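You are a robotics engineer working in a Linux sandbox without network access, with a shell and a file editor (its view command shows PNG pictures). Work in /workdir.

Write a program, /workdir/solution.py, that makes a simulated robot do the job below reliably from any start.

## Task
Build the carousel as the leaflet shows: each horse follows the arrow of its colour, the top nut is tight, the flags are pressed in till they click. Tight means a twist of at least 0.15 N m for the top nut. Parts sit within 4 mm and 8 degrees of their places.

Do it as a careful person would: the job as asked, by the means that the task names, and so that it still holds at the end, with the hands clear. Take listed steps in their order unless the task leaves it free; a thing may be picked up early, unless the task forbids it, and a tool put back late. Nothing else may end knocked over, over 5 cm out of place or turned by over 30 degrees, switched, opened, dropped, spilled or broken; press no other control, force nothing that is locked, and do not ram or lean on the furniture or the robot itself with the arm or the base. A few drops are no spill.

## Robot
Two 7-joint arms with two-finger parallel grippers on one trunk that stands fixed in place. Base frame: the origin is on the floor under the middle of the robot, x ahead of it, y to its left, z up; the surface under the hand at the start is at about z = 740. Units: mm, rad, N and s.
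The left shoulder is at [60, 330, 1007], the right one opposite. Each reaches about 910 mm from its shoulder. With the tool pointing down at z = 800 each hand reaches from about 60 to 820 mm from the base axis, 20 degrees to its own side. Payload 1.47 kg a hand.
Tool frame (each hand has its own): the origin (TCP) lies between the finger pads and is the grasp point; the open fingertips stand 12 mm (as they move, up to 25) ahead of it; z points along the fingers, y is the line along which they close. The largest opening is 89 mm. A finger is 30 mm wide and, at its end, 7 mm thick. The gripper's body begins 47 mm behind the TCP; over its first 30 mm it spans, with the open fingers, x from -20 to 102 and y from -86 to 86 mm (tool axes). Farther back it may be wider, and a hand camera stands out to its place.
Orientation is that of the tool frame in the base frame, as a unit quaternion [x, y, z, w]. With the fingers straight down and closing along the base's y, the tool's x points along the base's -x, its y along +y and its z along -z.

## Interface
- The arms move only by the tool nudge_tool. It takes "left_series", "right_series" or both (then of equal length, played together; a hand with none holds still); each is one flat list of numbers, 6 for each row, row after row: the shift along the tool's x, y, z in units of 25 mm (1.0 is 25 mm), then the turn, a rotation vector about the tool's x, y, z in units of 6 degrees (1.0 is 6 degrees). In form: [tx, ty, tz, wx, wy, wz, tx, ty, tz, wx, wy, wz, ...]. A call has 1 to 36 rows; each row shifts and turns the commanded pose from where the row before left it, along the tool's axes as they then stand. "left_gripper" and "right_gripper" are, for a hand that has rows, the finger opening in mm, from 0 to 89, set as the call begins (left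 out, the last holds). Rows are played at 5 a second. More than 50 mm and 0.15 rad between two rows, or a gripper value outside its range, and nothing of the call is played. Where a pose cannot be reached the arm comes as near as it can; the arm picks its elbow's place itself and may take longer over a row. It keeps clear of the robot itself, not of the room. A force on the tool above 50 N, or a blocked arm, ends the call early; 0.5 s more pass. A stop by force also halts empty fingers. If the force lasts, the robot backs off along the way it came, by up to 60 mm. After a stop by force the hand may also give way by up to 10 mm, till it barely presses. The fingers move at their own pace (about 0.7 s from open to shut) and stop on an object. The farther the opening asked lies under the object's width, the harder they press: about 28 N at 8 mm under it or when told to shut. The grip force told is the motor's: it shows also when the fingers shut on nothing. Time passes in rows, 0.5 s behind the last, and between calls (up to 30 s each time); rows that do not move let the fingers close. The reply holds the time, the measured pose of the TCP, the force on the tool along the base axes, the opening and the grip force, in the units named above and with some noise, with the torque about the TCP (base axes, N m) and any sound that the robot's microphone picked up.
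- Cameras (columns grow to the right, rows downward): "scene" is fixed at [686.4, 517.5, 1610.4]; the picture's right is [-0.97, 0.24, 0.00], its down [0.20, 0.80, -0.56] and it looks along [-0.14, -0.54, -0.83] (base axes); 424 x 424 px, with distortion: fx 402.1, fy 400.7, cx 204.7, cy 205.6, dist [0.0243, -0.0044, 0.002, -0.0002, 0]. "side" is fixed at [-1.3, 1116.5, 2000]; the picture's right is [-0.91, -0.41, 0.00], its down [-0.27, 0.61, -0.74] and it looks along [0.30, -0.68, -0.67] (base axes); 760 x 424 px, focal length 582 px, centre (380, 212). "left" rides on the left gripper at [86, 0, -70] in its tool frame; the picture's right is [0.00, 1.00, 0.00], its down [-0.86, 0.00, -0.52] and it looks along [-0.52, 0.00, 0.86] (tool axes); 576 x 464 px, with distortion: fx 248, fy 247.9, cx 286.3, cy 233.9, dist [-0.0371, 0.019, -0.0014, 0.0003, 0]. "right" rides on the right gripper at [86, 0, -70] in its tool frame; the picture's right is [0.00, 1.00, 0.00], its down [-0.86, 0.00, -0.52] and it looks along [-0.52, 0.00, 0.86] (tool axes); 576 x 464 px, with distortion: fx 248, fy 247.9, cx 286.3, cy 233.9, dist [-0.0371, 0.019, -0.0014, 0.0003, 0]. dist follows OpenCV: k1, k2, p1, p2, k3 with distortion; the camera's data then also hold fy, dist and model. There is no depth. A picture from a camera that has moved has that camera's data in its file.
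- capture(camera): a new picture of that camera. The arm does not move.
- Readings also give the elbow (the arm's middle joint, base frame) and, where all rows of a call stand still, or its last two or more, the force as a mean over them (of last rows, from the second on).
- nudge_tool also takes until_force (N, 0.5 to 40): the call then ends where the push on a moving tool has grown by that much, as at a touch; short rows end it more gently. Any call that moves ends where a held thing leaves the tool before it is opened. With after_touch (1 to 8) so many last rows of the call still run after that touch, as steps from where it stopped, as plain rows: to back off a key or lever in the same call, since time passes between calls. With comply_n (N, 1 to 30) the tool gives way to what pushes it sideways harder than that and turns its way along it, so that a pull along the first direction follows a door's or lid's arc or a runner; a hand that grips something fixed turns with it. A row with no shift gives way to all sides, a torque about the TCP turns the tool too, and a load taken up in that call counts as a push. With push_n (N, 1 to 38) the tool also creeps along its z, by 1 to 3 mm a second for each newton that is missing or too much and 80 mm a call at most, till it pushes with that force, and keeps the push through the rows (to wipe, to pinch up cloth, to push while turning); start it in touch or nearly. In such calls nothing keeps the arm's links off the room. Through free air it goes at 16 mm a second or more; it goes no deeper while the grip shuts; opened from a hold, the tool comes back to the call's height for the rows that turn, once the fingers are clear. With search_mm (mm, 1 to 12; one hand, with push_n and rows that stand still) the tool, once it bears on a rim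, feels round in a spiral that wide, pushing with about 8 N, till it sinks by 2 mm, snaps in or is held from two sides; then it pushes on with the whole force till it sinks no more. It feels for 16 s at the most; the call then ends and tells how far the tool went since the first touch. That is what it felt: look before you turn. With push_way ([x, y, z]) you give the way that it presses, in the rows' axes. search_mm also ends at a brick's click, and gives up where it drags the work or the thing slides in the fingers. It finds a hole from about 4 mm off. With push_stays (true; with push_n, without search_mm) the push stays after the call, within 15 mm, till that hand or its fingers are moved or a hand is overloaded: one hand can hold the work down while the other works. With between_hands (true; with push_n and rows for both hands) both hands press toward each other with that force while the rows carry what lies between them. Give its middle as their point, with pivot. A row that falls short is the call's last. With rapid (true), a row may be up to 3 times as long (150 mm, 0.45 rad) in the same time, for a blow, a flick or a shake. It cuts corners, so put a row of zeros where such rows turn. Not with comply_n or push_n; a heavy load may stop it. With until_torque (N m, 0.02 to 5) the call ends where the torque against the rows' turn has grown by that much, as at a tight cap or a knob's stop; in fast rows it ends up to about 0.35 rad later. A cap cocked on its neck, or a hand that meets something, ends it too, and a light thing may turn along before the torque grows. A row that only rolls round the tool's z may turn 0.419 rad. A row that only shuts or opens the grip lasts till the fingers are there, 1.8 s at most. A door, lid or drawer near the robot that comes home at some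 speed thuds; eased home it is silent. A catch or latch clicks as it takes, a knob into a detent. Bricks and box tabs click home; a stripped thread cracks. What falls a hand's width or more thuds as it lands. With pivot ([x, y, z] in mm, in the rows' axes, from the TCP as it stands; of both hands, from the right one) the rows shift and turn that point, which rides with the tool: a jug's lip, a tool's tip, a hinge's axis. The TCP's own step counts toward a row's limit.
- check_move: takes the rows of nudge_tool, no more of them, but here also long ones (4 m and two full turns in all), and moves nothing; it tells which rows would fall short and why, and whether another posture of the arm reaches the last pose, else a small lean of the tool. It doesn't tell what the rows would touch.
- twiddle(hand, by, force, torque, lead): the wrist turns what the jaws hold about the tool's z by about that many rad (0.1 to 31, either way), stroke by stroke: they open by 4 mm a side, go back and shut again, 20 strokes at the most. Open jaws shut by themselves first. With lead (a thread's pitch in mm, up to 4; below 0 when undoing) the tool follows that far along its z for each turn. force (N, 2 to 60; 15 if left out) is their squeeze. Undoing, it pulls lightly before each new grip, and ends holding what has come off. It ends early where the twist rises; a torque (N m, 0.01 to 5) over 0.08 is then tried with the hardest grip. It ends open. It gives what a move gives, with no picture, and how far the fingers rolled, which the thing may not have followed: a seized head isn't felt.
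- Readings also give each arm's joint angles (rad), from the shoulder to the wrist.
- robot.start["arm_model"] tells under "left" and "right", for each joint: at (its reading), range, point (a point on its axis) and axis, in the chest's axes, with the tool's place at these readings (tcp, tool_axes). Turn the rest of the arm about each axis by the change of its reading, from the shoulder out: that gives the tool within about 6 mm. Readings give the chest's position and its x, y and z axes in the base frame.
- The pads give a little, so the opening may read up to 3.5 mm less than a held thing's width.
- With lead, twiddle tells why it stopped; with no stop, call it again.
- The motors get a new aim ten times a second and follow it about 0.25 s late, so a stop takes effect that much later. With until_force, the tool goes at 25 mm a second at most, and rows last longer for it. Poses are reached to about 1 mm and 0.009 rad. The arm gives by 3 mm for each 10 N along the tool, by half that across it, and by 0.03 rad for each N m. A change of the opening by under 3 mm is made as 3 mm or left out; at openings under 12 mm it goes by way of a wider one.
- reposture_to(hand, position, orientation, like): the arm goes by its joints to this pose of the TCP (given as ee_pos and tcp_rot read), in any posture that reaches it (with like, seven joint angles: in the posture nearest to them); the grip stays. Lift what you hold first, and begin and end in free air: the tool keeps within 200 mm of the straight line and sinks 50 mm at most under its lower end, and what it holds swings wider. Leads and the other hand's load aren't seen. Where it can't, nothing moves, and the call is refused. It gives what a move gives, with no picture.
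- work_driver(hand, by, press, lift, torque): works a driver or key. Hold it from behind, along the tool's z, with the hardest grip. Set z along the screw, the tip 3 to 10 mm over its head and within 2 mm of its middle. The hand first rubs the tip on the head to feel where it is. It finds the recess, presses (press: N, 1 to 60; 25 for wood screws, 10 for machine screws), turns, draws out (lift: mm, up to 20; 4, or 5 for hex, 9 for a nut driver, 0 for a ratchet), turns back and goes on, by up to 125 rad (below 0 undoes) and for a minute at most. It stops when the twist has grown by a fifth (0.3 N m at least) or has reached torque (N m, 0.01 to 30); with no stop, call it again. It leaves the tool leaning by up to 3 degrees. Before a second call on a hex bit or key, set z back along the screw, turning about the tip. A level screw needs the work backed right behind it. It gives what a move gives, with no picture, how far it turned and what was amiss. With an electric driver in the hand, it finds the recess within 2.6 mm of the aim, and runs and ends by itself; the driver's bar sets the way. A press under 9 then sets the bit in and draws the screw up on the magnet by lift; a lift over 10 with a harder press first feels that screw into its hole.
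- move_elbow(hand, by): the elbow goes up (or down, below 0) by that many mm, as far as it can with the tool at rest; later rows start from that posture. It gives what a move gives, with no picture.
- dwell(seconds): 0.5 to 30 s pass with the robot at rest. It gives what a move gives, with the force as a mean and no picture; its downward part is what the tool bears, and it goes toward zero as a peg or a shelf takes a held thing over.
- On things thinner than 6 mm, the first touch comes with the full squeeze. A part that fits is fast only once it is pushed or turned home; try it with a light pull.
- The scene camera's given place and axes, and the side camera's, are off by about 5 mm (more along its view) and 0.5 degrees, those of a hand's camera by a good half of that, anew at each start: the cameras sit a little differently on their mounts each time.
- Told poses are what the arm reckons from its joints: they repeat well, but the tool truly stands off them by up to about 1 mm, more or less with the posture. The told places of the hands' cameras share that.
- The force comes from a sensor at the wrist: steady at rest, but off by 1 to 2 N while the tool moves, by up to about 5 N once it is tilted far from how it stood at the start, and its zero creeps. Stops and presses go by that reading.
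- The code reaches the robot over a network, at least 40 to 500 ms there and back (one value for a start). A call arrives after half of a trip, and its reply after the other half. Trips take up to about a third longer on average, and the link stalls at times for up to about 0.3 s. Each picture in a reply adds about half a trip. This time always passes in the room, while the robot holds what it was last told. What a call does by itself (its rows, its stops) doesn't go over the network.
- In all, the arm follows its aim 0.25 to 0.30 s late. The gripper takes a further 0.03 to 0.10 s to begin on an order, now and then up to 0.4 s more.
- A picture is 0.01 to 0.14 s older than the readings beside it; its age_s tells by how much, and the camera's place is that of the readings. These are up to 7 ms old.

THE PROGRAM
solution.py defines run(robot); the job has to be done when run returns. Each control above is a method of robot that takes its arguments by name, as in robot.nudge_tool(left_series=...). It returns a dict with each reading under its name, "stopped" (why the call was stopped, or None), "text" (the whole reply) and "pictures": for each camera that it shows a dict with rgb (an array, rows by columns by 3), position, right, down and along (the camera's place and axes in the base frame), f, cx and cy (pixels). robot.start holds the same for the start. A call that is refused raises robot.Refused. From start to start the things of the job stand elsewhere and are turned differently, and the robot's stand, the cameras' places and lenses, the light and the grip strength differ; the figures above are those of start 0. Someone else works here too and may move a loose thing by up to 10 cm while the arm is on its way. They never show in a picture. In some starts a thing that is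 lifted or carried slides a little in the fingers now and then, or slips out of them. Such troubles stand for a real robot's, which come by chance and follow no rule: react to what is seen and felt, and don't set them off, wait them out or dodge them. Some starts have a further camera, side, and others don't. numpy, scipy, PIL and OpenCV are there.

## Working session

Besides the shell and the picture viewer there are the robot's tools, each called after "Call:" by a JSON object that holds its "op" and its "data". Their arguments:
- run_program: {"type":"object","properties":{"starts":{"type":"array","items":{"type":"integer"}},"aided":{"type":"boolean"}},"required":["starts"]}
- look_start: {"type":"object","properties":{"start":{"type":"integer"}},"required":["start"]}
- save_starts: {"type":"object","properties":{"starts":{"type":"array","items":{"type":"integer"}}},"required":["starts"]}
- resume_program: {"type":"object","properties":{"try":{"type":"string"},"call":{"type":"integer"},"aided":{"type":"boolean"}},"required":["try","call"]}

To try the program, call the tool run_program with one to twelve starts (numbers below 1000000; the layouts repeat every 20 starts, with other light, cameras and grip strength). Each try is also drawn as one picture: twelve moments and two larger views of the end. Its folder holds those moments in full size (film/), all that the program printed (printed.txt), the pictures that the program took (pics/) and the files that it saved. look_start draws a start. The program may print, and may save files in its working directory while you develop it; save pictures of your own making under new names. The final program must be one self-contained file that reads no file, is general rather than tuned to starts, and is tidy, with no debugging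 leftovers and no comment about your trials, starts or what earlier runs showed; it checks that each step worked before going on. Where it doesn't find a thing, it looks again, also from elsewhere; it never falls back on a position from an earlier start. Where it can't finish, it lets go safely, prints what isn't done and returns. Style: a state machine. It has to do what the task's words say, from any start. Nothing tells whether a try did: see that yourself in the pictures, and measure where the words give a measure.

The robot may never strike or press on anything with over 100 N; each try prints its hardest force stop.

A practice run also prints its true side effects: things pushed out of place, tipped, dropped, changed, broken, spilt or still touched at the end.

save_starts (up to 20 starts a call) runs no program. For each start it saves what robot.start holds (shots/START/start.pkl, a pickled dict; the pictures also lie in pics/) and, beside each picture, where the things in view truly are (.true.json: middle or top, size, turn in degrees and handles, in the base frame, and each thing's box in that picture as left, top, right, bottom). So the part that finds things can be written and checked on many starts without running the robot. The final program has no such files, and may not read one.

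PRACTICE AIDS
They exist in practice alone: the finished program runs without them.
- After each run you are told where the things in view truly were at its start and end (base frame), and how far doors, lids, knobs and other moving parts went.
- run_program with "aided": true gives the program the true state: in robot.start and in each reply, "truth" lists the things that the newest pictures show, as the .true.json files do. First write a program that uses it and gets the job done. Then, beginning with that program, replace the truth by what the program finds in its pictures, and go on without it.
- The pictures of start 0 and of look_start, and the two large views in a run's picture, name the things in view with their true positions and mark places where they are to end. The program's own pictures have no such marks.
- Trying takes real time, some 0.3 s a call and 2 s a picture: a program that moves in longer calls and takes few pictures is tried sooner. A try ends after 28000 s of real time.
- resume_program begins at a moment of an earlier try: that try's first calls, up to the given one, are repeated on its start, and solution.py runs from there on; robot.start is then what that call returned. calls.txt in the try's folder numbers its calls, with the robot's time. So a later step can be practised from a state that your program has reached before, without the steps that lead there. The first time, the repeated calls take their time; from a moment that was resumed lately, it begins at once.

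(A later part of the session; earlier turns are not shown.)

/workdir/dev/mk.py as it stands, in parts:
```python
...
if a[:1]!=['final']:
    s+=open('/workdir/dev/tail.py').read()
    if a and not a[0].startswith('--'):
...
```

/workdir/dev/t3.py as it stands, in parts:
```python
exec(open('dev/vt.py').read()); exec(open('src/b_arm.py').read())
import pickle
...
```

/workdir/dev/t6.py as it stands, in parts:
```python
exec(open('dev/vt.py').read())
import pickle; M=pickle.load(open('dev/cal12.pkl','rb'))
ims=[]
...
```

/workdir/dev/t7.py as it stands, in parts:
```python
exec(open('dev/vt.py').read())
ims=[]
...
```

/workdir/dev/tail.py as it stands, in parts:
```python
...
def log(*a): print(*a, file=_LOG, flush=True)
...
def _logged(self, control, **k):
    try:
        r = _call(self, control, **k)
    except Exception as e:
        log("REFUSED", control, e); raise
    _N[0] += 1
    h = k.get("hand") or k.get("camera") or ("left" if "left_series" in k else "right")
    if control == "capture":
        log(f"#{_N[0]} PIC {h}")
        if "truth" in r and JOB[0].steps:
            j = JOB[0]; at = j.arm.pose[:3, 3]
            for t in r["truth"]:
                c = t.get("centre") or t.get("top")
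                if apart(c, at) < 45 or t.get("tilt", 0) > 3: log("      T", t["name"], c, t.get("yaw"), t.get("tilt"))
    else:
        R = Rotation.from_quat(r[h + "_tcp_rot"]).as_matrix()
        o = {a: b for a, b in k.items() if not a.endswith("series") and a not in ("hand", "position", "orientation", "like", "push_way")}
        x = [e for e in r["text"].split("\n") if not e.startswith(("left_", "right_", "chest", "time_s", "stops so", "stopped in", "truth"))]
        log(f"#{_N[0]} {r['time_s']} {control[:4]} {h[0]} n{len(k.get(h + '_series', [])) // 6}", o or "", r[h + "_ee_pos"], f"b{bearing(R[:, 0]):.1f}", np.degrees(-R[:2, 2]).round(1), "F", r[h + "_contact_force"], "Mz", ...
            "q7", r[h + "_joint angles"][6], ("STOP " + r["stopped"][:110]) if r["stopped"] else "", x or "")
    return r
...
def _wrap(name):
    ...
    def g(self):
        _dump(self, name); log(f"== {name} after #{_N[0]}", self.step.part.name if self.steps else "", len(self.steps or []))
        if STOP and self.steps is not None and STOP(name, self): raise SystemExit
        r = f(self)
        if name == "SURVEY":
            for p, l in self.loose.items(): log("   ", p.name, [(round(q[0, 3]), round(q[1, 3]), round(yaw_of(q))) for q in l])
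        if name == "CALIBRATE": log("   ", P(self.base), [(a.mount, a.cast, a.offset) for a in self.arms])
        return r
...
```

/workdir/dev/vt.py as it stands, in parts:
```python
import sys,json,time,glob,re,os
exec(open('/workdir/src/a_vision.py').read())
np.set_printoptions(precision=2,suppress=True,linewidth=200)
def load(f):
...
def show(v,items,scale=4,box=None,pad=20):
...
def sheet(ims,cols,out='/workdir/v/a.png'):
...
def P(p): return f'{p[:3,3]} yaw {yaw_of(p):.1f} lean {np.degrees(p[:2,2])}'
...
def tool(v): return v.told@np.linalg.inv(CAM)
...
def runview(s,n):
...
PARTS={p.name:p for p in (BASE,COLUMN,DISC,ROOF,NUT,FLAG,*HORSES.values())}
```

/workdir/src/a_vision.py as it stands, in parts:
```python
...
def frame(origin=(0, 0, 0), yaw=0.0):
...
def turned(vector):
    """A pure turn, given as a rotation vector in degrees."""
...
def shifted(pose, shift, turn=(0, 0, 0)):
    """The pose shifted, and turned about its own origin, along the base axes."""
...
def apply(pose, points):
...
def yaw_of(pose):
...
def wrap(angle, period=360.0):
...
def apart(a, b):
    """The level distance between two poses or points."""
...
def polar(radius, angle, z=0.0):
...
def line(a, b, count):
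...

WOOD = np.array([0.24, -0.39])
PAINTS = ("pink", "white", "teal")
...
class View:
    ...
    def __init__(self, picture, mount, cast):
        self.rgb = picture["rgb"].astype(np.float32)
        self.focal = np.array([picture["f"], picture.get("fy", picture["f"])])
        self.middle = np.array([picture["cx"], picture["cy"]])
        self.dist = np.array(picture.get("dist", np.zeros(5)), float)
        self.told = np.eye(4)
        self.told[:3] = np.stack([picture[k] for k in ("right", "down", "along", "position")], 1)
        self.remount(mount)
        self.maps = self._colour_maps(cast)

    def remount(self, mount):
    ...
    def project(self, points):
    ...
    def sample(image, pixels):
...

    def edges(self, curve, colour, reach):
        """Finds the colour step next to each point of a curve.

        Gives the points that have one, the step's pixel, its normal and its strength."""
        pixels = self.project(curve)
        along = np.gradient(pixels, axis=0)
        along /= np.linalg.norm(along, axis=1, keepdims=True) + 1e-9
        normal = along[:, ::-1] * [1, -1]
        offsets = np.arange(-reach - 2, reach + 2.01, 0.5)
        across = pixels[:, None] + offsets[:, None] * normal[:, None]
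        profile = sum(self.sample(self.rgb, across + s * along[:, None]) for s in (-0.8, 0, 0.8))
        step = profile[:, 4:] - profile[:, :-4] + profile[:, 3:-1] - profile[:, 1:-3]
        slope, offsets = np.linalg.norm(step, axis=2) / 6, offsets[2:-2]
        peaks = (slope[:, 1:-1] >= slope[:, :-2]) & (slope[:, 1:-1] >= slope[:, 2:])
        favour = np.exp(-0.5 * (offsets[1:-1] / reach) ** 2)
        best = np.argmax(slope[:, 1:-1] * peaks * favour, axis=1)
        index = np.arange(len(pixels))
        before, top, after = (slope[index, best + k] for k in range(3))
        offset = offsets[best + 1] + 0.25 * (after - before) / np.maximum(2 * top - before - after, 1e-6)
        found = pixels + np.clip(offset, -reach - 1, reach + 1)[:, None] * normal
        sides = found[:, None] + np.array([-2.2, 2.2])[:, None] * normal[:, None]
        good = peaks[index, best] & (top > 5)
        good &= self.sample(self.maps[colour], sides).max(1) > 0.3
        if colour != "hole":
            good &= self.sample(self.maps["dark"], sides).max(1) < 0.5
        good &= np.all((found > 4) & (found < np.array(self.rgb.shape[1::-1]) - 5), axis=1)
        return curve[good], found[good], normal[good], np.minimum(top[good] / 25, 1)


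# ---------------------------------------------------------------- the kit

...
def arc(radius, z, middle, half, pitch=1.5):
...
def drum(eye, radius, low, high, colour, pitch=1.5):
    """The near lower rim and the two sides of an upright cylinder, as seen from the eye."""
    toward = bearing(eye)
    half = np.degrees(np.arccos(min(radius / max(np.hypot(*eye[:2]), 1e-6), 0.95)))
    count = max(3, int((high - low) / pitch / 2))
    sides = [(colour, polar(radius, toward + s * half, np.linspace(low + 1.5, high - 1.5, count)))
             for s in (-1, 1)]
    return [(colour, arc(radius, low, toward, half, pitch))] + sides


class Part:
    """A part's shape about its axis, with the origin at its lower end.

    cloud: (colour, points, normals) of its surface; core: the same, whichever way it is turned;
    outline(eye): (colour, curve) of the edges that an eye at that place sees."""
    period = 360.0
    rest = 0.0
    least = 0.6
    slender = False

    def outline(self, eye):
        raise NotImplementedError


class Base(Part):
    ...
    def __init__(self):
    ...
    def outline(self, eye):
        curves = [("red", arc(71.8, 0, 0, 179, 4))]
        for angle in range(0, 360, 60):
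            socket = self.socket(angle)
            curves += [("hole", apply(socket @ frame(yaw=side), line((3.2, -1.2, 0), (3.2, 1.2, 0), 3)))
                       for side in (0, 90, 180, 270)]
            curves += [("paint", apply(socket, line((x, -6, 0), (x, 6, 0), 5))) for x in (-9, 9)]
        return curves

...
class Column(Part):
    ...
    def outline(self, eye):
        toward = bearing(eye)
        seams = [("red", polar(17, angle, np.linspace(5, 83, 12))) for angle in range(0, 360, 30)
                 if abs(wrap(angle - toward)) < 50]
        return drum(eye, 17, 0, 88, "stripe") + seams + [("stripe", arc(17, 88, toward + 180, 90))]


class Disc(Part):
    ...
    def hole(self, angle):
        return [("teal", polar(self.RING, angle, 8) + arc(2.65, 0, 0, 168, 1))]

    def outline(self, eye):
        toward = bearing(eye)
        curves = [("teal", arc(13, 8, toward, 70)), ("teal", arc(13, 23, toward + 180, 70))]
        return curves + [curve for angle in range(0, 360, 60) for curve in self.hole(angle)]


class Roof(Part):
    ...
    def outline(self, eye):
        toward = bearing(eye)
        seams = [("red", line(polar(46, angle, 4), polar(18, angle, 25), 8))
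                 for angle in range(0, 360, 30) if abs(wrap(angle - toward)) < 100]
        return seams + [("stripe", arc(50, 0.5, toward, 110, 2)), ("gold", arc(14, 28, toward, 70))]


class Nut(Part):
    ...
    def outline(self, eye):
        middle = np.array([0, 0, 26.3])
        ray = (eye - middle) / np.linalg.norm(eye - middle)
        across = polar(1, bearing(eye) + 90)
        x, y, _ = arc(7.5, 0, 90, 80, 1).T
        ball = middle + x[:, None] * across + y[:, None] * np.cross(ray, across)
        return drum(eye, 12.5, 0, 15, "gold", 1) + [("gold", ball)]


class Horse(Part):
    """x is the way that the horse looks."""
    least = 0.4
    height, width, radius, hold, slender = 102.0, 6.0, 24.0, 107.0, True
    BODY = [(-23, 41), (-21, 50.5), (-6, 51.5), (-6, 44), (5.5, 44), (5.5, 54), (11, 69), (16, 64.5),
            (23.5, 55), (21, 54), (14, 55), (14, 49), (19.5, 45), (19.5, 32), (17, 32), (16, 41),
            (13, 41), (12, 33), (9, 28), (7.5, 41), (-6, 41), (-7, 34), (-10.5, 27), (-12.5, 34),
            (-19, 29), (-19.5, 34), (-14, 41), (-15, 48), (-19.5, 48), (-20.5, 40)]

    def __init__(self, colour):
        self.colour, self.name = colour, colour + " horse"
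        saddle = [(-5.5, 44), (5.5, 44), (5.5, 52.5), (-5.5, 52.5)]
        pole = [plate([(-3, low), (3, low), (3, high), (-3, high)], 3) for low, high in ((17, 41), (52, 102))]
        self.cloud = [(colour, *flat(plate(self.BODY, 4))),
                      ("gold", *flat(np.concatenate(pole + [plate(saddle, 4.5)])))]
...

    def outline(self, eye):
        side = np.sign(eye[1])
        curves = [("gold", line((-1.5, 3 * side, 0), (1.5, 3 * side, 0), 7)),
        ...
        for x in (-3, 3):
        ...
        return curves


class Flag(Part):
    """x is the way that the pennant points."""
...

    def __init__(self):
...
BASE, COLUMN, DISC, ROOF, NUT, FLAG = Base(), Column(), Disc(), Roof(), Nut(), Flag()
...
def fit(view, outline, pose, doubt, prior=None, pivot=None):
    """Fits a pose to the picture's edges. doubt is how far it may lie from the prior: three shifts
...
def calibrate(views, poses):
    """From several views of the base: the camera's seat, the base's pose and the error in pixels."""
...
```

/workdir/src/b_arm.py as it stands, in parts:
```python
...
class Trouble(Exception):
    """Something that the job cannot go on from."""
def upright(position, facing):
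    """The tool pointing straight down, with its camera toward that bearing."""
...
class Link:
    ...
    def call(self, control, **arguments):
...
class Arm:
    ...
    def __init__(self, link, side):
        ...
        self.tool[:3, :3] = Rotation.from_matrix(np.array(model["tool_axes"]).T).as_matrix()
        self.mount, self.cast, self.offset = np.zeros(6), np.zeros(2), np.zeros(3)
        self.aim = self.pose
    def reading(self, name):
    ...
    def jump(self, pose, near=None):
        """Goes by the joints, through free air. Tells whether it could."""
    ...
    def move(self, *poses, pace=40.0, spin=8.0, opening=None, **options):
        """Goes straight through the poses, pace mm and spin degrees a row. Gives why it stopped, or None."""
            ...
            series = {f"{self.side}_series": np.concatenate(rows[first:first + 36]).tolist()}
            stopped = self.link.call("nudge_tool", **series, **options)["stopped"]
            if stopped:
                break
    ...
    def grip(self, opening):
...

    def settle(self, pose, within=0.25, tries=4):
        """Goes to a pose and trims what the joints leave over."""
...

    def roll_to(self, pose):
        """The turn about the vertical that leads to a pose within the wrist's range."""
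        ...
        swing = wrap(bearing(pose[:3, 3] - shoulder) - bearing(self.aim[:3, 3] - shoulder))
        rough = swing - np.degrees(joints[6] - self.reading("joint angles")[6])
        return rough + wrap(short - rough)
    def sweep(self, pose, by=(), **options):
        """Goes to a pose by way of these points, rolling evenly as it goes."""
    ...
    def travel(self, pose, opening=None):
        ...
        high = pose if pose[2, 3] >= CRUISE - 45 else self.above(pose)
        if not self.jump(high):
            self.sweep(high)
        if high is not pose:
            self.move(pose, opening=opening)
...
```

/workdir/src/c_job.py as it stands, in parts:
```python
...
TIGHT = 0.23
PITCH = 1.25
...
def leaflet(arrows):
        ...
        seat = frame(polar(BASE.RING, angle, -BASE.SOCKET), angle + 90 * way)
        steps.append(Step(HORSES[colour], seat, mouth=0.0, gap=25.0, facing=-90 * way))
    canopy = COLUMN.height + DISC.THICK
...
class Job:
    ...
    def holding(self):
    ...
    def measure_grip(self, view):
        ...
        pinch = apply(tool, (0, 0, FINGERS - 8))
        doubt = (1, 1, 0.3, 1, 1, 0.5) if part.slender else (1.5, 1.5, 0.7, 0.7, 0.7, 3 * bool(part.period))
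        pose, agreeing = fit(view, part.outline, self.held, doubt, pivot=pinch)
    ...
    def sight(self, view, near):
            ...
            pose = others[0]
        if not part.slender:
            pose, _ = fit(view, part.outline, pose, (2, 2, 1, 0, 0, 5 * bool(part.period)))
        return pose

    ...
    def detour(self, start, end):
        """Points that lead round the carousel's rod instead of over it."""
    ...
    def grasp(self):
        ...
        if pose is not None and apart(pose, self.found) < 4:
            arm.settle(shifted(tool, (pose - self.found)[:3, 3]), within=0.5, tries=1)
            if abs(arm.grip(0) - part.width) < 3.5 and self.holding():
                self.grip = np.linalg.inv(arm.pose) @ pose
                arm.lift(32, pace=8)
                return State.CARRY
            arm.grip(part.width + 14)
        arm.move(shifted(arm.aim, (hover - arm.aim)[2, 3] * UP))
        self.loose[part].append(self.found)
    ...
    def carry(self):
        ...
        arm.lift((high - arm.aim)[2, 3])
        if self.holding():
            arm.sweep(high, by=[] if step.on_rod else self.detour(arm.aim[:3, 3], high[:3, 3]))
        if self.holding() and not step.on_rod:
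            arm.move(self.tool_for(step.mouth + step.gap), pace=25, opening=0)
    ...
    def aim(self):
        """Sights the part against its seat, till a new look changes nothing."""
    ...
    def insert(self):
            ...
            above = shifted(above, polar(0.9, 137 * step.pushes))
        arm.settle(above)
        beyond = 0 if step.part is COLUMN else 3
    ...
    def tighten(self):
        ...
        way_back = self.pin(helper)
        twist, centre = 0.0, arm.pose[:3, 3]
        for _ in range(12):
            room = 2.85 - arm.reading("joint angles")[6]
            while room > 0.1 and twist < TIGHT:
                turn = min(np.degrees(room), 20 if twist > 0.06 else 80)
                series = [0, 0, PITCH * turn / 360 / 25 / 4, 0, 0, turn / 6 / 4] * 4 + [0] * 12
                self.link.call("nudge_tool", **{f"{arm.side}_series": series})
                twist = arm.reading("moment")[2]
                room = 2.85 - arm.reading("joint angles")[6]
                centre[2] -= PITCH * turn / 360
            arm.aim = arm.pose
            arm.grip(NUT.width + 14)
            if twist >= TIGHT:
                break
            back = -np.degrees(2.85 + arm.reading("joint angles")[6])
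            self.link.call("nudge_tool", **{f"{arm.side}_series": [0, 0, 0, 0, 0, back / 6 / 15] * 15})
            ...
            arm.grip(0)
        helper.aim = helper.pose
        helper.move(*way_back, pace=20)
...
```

View /workdir/v/a.png

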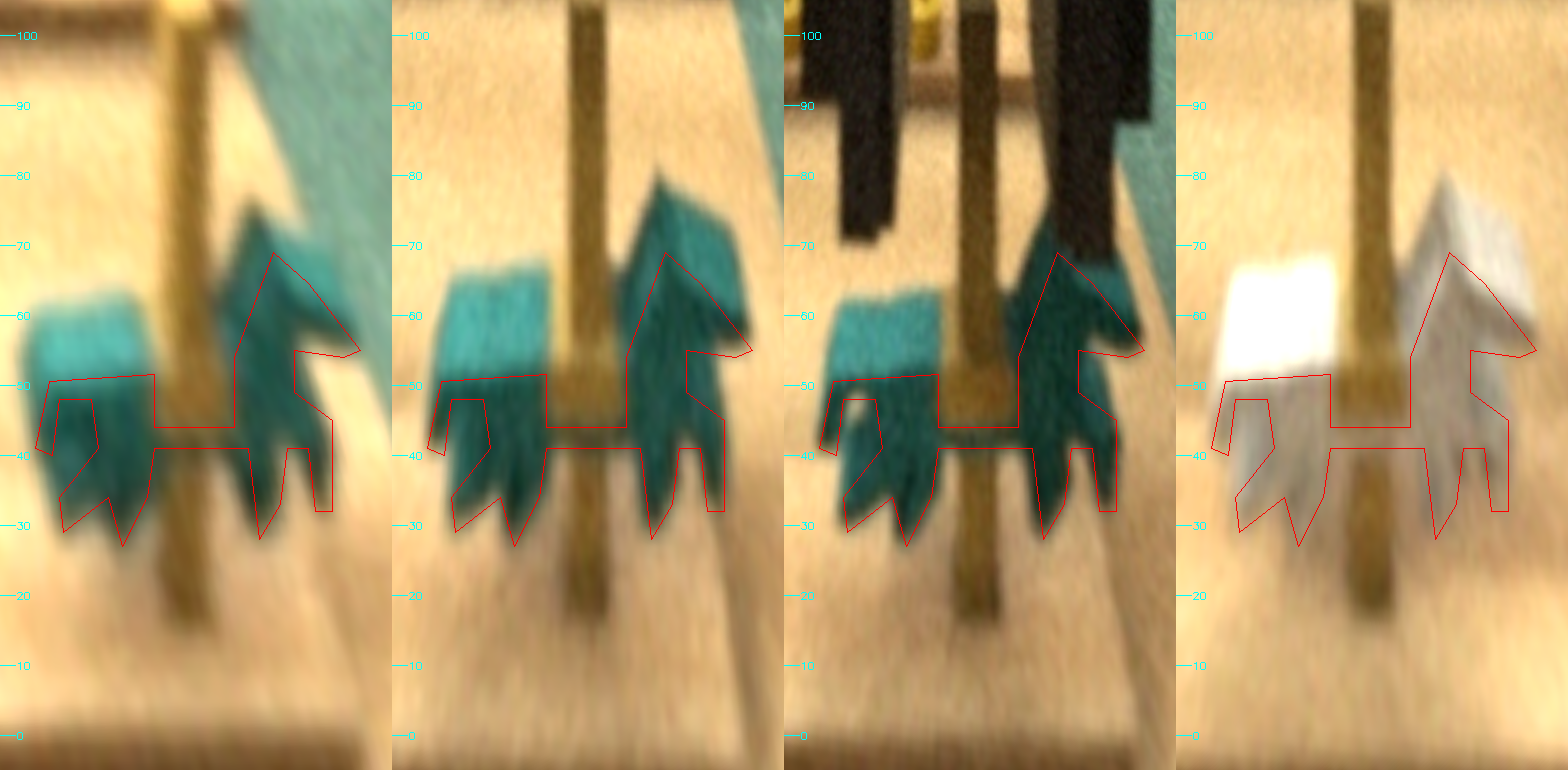

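```bash
cd /workdir && python3 - <<'E'
a=open('src/a_vision.py').read()
old=a[a.index('    def edges(self'):a.index('# ---------------------------------------------------------------- the kit')]
new='''    def edges(self, curve, colour, reach):
        """Finds, next to each point of a curve, a step that has that colour on its left only.

        Gives the points that have one, the step's pixel, its normal and its strength."""
        pixels = self.project(curve)
        along = np.gradient(pixels, axis=0)
        along /= np.linalg.norm(along, axis=1, keepdims=True) + 1e-9
        left = along[:, ::-1] * [1, -1]
        offsets = np.arange(-reach - 2, reach + 2.01, 0.5)
        across = pixels[:, None] + offsets[:, None] * left[:, None]
        profile, tint, dark = (sum(self.sample(image, across + s * along[:, None]) for s in (-0.8, 0, 0.8)) / 3
                               for image in (self.linear, self.maps[colour], self.maps["dark"]))
        step = profile[:, 4:] - profile[:, :-4] + profile[:, 3:-1] - profile[:, 1:-3]
        slope = np.linalg.norm(step, axis=2) / 2
        before, top, after = slope[:, 1:-3], slope[:, 2:-2], slope[:, 3:-1]
        strength = top / (np.linalg.norm(profile[:, 4:-4], axis=2) + 0.02)
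        good = (top >= before) & (top >= after) & (strength > 0.06) & (tint[:, 8:] - tint[:, :-8] > 0.2)
        if colour != "hole":
            good &= np.maximum(dark[:, 8:], dark[:, :-8]) < 0.5
        offsets = offsets[4:-4] + 0.25 * (after - before) / np.maximum(2 * top - before - after, 1e-6)
        best = np.arange(len(pixels)), np.argmax(good * top * np.exp(-0.5 * (offsets / reach) ** 2), axis=1)
        found = pixels + offsets[best][:, None] * left
        good = good[best] & np.all((found > 4) & (found < np.array(self.rgb.shape[1::-1]) - 5), axis=1)
        return curve[good], found[good], left[good], np.minimum(strength[best][good] / 0.3, 1)


'''
a=a.replace(old,new)
a=a.replace('''        self.focal = np''','''        self.linear = (self.rgb / 255) ** GAMMA
        self.focal = np''')
a=a.replace('''WOOD = np''','''GAMMA = 2.2
WOOD = np''')
a=a.replace('''    sides = [(colour, polar(radius, toward + s * half, np.linspace(low + 1.5, high - 1.5, count)))''','''    sides = [(colour, polar(radius, toward + s * half, np.linspace(low + 1.5, high - 1.5, count)[::s]))''')
a=a.replace('''    outline(eye): (colour, curve) of the edges that an eye at that place sees."""''','''    outline(eye): (colour, curve) of the edges that an eye there sees, the colour on the curve's left."""''')
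a=a.replace('''curves = [("red", arc(71.8, 0, 0, 179, 4))]''','''curves = [("wood", arc(71.8, 0, 0, 179, 4))]''')
a=a.replace('''line((x, -6, 0), (x, 6, 0), 5))) for x in (-9, 9)]''','''line((9 * s, -6 * s, 0), (9 * s, 6 * s, 0), 5))) for s in (-1, 1)]''')
a=a.replace('''seams = [("red", polar(17, angle, np.linspace(5, 83, 12))) for angle in range(0, 360, 30)
                 if abs(wrap(angle - toward)) < 50]''','''seams = [("red" if angle % 60 else "white", polar(17, angle, np.linspace(5, 83, 12)))
                 for angle in range(0, 360, 30) if abs(wrap(angle - toward)) < 50]''')
a=a.replace('''polar(self.RING, angle, 8) + arc(2.65, 0, 0, 168, 1))]''','''polar(self.RING, angle, 8) + arc(2.65, 0, 0, 168, 1)[::-1])]''')
a=a.replace('''[("teal", arc(13, 8, toward, 70)), ("teal", arc(13, 23, toward + 180, 70))]''','''[("teal", arc(13, 8, toward, 70)[::-1]), ("teal", arc(13, 23, toward + 180, 70)[::-1])]''')
a=a.replace('''seams = [("red", line(polar(46, angle, 4), polar(18, angle, 25), 8))''','''seams = [("white" if angle % 60 else "red", line(polar(46, angle, 4), polar(18, angle, 25), 8))''')
a=a.replace('''        ball = middle + x[:, None] * across + y[:, None] * np.cross(ray, across)''','''        ball = middle + x[:, None] * across + y[:, None] * np.cross(ray, across)''')
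old=a[a.index('    BODY = ['):a.index('    def __init__(self, colour)')]
a=a.replace(old,'''    BODY = [(-22.5, 41), (-21, 51), (-6, 53), (-6, 45), (5.5, 45), (5.5, 53.5), (11, 68.5), (17, 64.5),
            (23, 58), (21, 55), (15, 57), (14.5, 46.5), (19.5, 41), (19, 33), (17, 33), (16, 39),
            (12, 37), (8.5, 28.5), (7, 30.5), (7, 40), (-6, 40), (-6.5, 34), (-10, 27.5), (-12, 30),
            (-13, 33.5), (-18, 29), (-19.5, 31.5), (-14, 40.5), (-15.5, 48.5), (-19, 48.5), (-20.5, 41)]

''')
a=a.replace('''saddle = [(-5.5, 44), (5.5, 44), (5.5, 52.5), (-5.5, 52.5)]''','''saddle = [(-5.5, 45), (5.5, 45), (5.5, 53.5), (-5.5, 53.5)]''')
old=a[a.index('        side = np.sign(eye[1])'):a.index('class Flag')]
a=a.replace(old,'''        near = np.sign(eye[1])

        def edge(colour, y, start, end, count):
            return colour, line((start[0], y * near, start[1]), (end[0], y * near, end[1]), count)[::int(-near)]

        rear, front = (-3 if eye[0] * way > 3 else 3 for way in (-1, 1))
        return [edge("gold", 3, (-1.5, 0), (1.5, 0), 7), edge("gold", 4.5, (-3, 45), (3, 45), 5),
                edge("gold", rear, (-3, 28), (-3, 3), 11), edge("gold", front, (3, 3), (3, 28), 11),
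                edge(self.colour, -4, (-8, 52.7), (-19, 51.3), 6), edge(self.colour, -4, (22, 59), (17.5, 64), 4)]


''')
open('src/a_vision.py','w').write(a)
E
cat > dev/t8.py <<'E'
exec(open('dev/vt.py').read())
import pickle; M=pickle.load(open('dev/cal12.pkl','rb'))
def signed(v,part,p):
    out={}
    for i,(c,cur) in enumerate(part.outline(apply(np.linalg.inv(p),v.eye))):
        pr=v.edges(apply(p,cur),c,1.5); out.setdefault(c if part is BASE else i,[]).extend(np.sum((pr[1]-v.project(pr[0]))*pr[2],1))
    return ' '.join(f'{k}:{np.median(x):+.2f}/{len(x)}' for k,x in out.items() if len(x))
for GAMMA in (1.0,2.2):
  print('gamma',GAMMA)
  for run,ns in (('14_0',(5,7,9,11)),('14_0',(14,16,18,20)),('14_1',(5,7,9,11)),('14_1',(14,16,18,20))):
    vs=[];ps=[]
    for n in ns:
        v,l=runview(run,n); v.remount(np.zeros(6)); p,k=fit(v,BASE.outline,l['base'],(5,5,5,0,0,3)); vs.append(v); ps.append(p)
    m,p,e=calibrate(vs,ps); print(run,m,P(p),round(e,3),k,'|',signed(vs[0],BASE,p),'|',signed(vs[2],BASE,p))
  for run,n in (('14_0',65),('14_0',67),('14_0',93),('14_1',68),('14_1',72),('14_1',99)):
    v,l=runview(run,n); name=[k for k in l if 'horse' in k][0]; part=PARTS[name]; T=tool(v); T[:3,3]-=[-.08,.88,.22] if run=='14_0' else [-.43,.3,-.12]
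    p=T@frame((-1,0,107.2),-90)@turned((180,0,0)); q,k=fit(v,part.outline,p,(1,1,.3,1,1,.5),pivot=apply(T,(0,0,16))); print(run,n,k,(np.linalg.inv(T)@q)[:3,3],signed(v,part,q))
    if GAMMA>2: globals().setdefault('ims',[]).append(show(v,[(part.outline,q)],box=400))
sheet(ims,3)
E
python3 dev/t8.py
```

```text
gamma 1.0
14_0 [ 0.46 -0.31 -2.77  0.06  0.08  0.04] [597.5   20.58 768.4 ] yaw -0.1 lean [ 0. -0.] 0.094 224 | wood:-0.05/110 hole:+0.27/72 paint:-0.01/57 | wood:-0.03/109 hole:+0.24/72 paint:+0.03/60
14_0 [ 2.33  0.33  0.68 -0.06 -0.12  0.35] [597.37  21.46 769.13] yaw -0.7 lean [ 0. -0.] 0.14 203 | wood:-0.03/110 hole:+0.39/50 paint:+0.07/57 | wood:-0.05/108 hole:+0.50/55 paint:+0.06/59
14_1 [-2.32  0.47 -0.04  0.02  0.29 -0.36] [597.81  20.34 768.57] yaw 0.2 lean [0. 0.] 0.085 223 | wood:-0.04/109 hole:+0.14/72 paint:+0.00/55 | wood:+0.00/110 hole:+0.16/72 paint:+0.00/59
14_1 [-0.78  2.25 -4.85 -0.12  0.21 -0.03] [597.38  20.65 768.49] yaw -0.1 lean [ 0. -0.] 0.092 240 | wood:-0.05/111 hole:+0.19/72 paint:+0.01/54 | wood:-0.02/109 hole:+0.15/72 paint:-0.02/60
14_0 65 37 [ -2.74   0.16 107.21] 0:+0.03/6 1:+0.02/5 2:+0.36/11 3:+0.43/11 4:+0.53/6 5:+0.31/4
14_0 67 36 [ -2.82   0.03 107.21] 0:+0.01/7 1:+0.01/5 2:+0.28/11 3:+0.60/11 4:-0.10/5 5:+0.45/4
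14_0 93 37 [ -2.87   0.06 107.23] 0:+0.08/7 1:-0.16/5 2:+0.47/11 3:+0.25/11 4:+0.12/6 5:+0.50/4
14_1 68 41 [ -2.35   0.49 107.18] 0:-0.00/7 1:+0.00/5 2:+0.16/11 3:+0.31/11 4:+0.23/5 5:-0.18/3
14_1 72 40 [ -2.55   0.33 107.19] 0:-0.01/7 1:+0.07/5 2:+0.14/11 3:+0.16/11 4:+0.49/4 5:+0.20/4
14_1 99 36 [ -1.35   0.22 107.31] 0:+0.12/7 1:-0.26/5 2:+0.35/9 3:-0.06/11 4:-0.04/6 5:+0.36/4
gamma 2.2
14_0 [ 0.56 -0.29 -2.78  0.07  0.07  0.03] [597.51  20.59 768.42] yaw -0.1 lean [ 0. -0.] 0.095 225 | wood:-0.05/111 hole:-0.04/72 paint:-0.03/58 | wood:-0.03/110 hole:-0.13/72 paint:-0.04/60
14_0 [ 2.38  0.02  0.26 -0.13 -0.12  0.4 ] [597.42  21.5  769.11] yaw -0.4 lean [ 0. -0.] 0.165 226 | wood:-0.07/112 hole:-0.03/47 paint:-0.10/56 | wood:-0.13/109 hole:-0.02/50 paint:-0.01/59
14_1 [-2.33  0.55 -0.02  0.04  0.29 -0.36] [597.82  20.35 768.6 ] yaw 0.2 lean [0. 0.] 0.081 224 | wood:-0.05/111 hole:-0.07/72 paint:-0.05/55 | wood:-0.00/110 hole:-0.06/72 paint:-0.02/60
14_1 [-1.05  2.35 -4.95 -0.11  0.25 -0.01] [597.38  20.66 768.59] yaw -0.1 lean [ 0. -0.] 0.087 240 | wood:-0.05/111 hole:-0.09/72 paint:-0.06/56 | wood:-0.03/110 hole:-0.03/72 paint:-0.03/60
14_0 65 35 [ -2.66   0.18 107.22] 0:+0.12/3 1:+0.03/5 2:+0.24/11 3:+0.13/11 4:+0.16/6 5:+0.37/3
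14_0 67 39 [ -2.62   0.21 107.21] 0:-0.04/7 1:-0.05/4 2:+0.28/11 3:+0.21/11 4:-0.16/5 5:+0.23/3
14_0 93 41 [ -2.64  -0.02 107.19] 0:+0.06/7 1:+0.05/5 2:+0.10/11 3:+0.15/11 4:+0.10/6 5:+0.22/4
14_1 68 42 [ -2.19   0.54 107.16] 0:-0.01/7 1:-0.05/5 2:+0.11/11 3:+0.21/11 4:+0.01/6 5:-0.53/4
14_1 72 40 [ -2.33   0.36 107.18] 0:-0.00/7 1:+0.08/5 2:+0.08/11 3:+0.04/11 4:+0.48/4 5:+0.17/4
14_1 99 35 [ -1.36   0.16 107.3 ] 0:+0.07/7 1:-0.21/5 2:+0.86/11 3:+0.00/11 4:-0.01/6 5:+0.39/4
```

View /workdir/v/a.png

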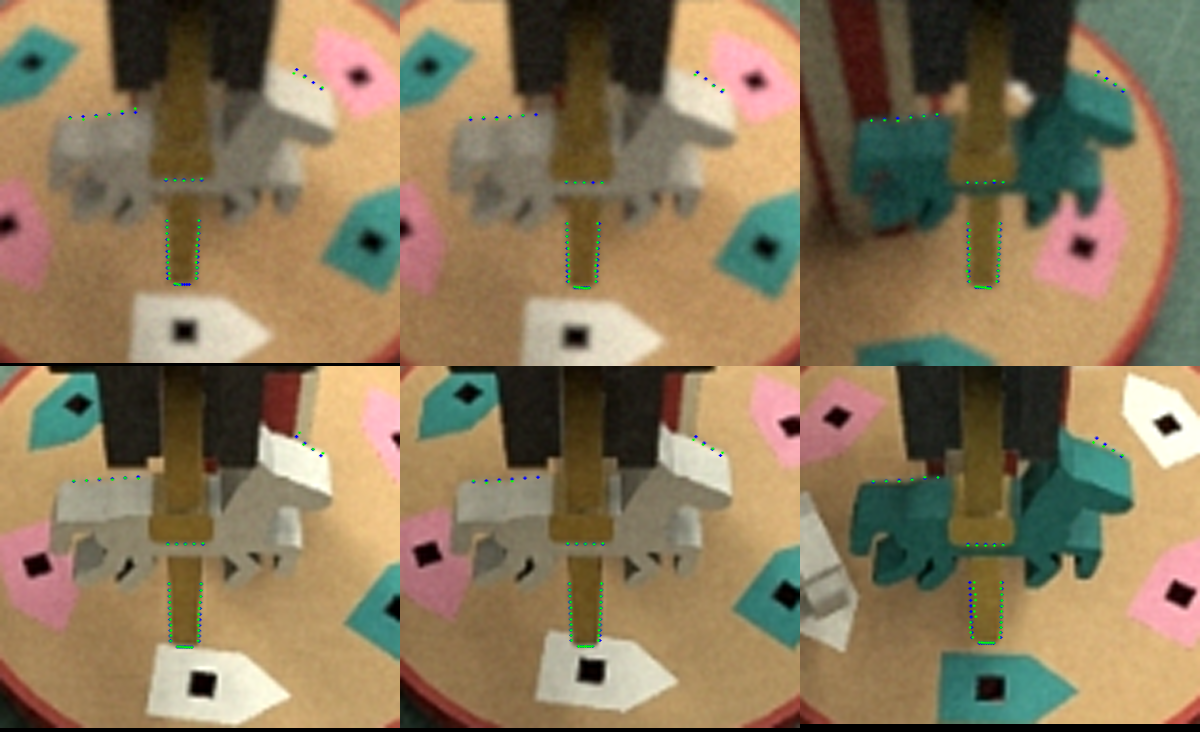

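```bash
cd /workdir && python3 - <<'E'
a=open('src/a_vision.py').read()
a=a.replace('(self.rgb / 255) ** GAMMA','(self.rgb / 255) ** 2.2').replace('GAMMA = 2.2\n','')
open('src/a_vision.py','w').write(a)
b=open('src/b_arm.py').read()
b=b.replace('''        self.mount, self.cast, self.offset =''','''        self.wrist = np.sign(self.axes[6] @ self.tool[:3, 2])
        self.mount, self.cast, self.offset =''')
b=b.replace('''swing - np.degrees(joints[6]''','''swing - self.wrist * np.degrees(joints[6]''')
b=b.replace('''            stopped = self.link.call("nudge_tool", **series, **options)["stopped"]
''','''            reply = self.link.call("nudge_tool", **series, **options)
            stopped = reply["stopped"] or ("out of reach" if "out of reach" in reply["text"] else None)
''')
old=b[b.index('    def settle('):b.index('    def roll_to')]
b=b.replace(old,'''    def settle(self, pose, point=(0, 0, 0), tries=2):
        """Goes to a pose and trims what the joints leave over at a point of the tool's frame."""
        self.move(pose, pace=20)
        for _ in range(tries):
            left = apply(pose, point) - apply(self.pose, point)
            if np.hypot(*left[:2]) < 0.4:
                break
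            self.move(shifted(self.aim, 0.6 * left))

    def roll_room(self, way):
        """How many degrees the wrist can still roll about the tool's z, that way."""
        return np.degrees(self.limits[6, 1] - 0.2 - way * self.wrist * self.reading("joint angles")[6])

    def screw(self, angle, pitch=0.0, spin=22.0):
        """Rolls about the tool's z, following a thread of that pitch."""
        self.move(*[self.aim @ frame((0, 0, pitch * part / 360), part) for part in (angle / 2, angle)], spin=spin)

''')
b=b.replace('''            self.sweep(high)
        if high is not pose:''','''            if self.sweep(high):
                raise Trouble("a place is out of the arm's reach")
        if high is not pose:''').replace('''        if not self.jump(high):
            if self.sweep(high):
                raise''','''        if not self.jump(high) and self.sweep(high):
            raise''')
open('src/b_arm.py','w').write(b)
c=open('src/c_job.py').read()
c=c.replace('gap=25.0','gap=33.0')
c=c.replace('''            arm.settle(shifted(tool, (pose - self.found)[:3, 3]), within=0.5, tries=1)
''','''            if apart(pose, arm.pose) > 0.8:
                arm.move(shifted(tool, (pose - self.found)[:3, 3]))
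''')
c=c.replace('''                self.grip = np.linalg.inv(arm.pose) @ pose
''','''                self.grip = np.linalg.inv(arm.pose) @ pose
                self.grip[1, 3] = 0
                if not self.step.on_rod:
                    self.grip[:3, :3] = upright((0, 0, 0), self.step.facing)[:3, :3].T
''')
c=c.replace('''        if self.holding():
            arm.sweep(high, by=[] if step.on_rod else self.detour(arm.aim[:3, 3], high[:3, 3]))
''','''        way = [] if step.on_rod else self.detour(arm.aim[:3, 3], high[:3, 3])
        if self.holding() and arm.sweep(high, by=way) and self.holding():
            raise Trouble(f"the {step.part.name} cannot be brought to its place")
''')
c=c.replace('''(1, 1, 0.3, 1, 1, 0.5) if part.slender''','''(1.5, 1.5, 0.3, 0.7, 0.7, 0.5) if part.slender''')
c=c.replace('''        arm.settle(above)''','''        arm.settle(above, self.grip[:3, 3])''')
c=c.replace('''        if not part.slender:
            pose, _ = fit(view, part.outline, pose, (2, 2, 1, 0, 0, 5 * bool(part.period)))
        return pose''','''        doubt = (1, 1, 0, 0, 0, 5 * (part is not FLAG)) if part.slender else (2, 2, 1, 0, 0, 5 * bool(part.period))
        return fit(view, part.outline, pose, doubt)[0]''')
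old=c[c.index('        twist, centre = 0.0'):c.index('        helper.aim = helper.pose')]
c=c.replace(old,'''        twist, centre = 0.0, arm.pose[:3, 3]
        arm.aim = arm.pose
        for _ in range(12):
            while arm.roll_room(1) > 6 and twist < TIGHT:
                turn = min(arm.roll_room(1), 20 if twist > 0.05 else 85)
                arm.screw(turn, PITCH, spin=5 if twist > 0.05 else 22)
                twist = arm.reading("moment")[2]
                centre[2] -= PITCH * turn / 360
            arm.grip(NUT.width + 14)
            if twist >= TIGHT:
                break
            arm.screw(-arm.roll_room(-1))
            arm.move(upright(centre, yaw_of(arm.aim)))
            arm.grip(0)
''')
open('src/c_job.py','w').write(c)
t=open('dev/tail.py').read()
t=t.replace('''if not e.startswith(("left_",''','''if "joints allow" not in e and not e.startswith(("left_",''')
t=t.replace('''        if name == "CALIBRATE": log("   ", P(self.base), [(a.mount, a.cast, a.offset) for a in self.arms])''','''        if name == "CALIBRATE" and self.base is not None:
            log("   ", P(self.base))
            for a in self.arms: log("    cast", a.side, a.cast, "mount", a.mount, "offset", a.offset)''')
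t=t.replace('''r["stopped"][:110])''','''r["stopped"][r["stopped"].find("):") + 3:][:60])''')
open('dev/tail.py','w').write(t)
E
python3 dev/mk.py
```

```text
1270 lines
```

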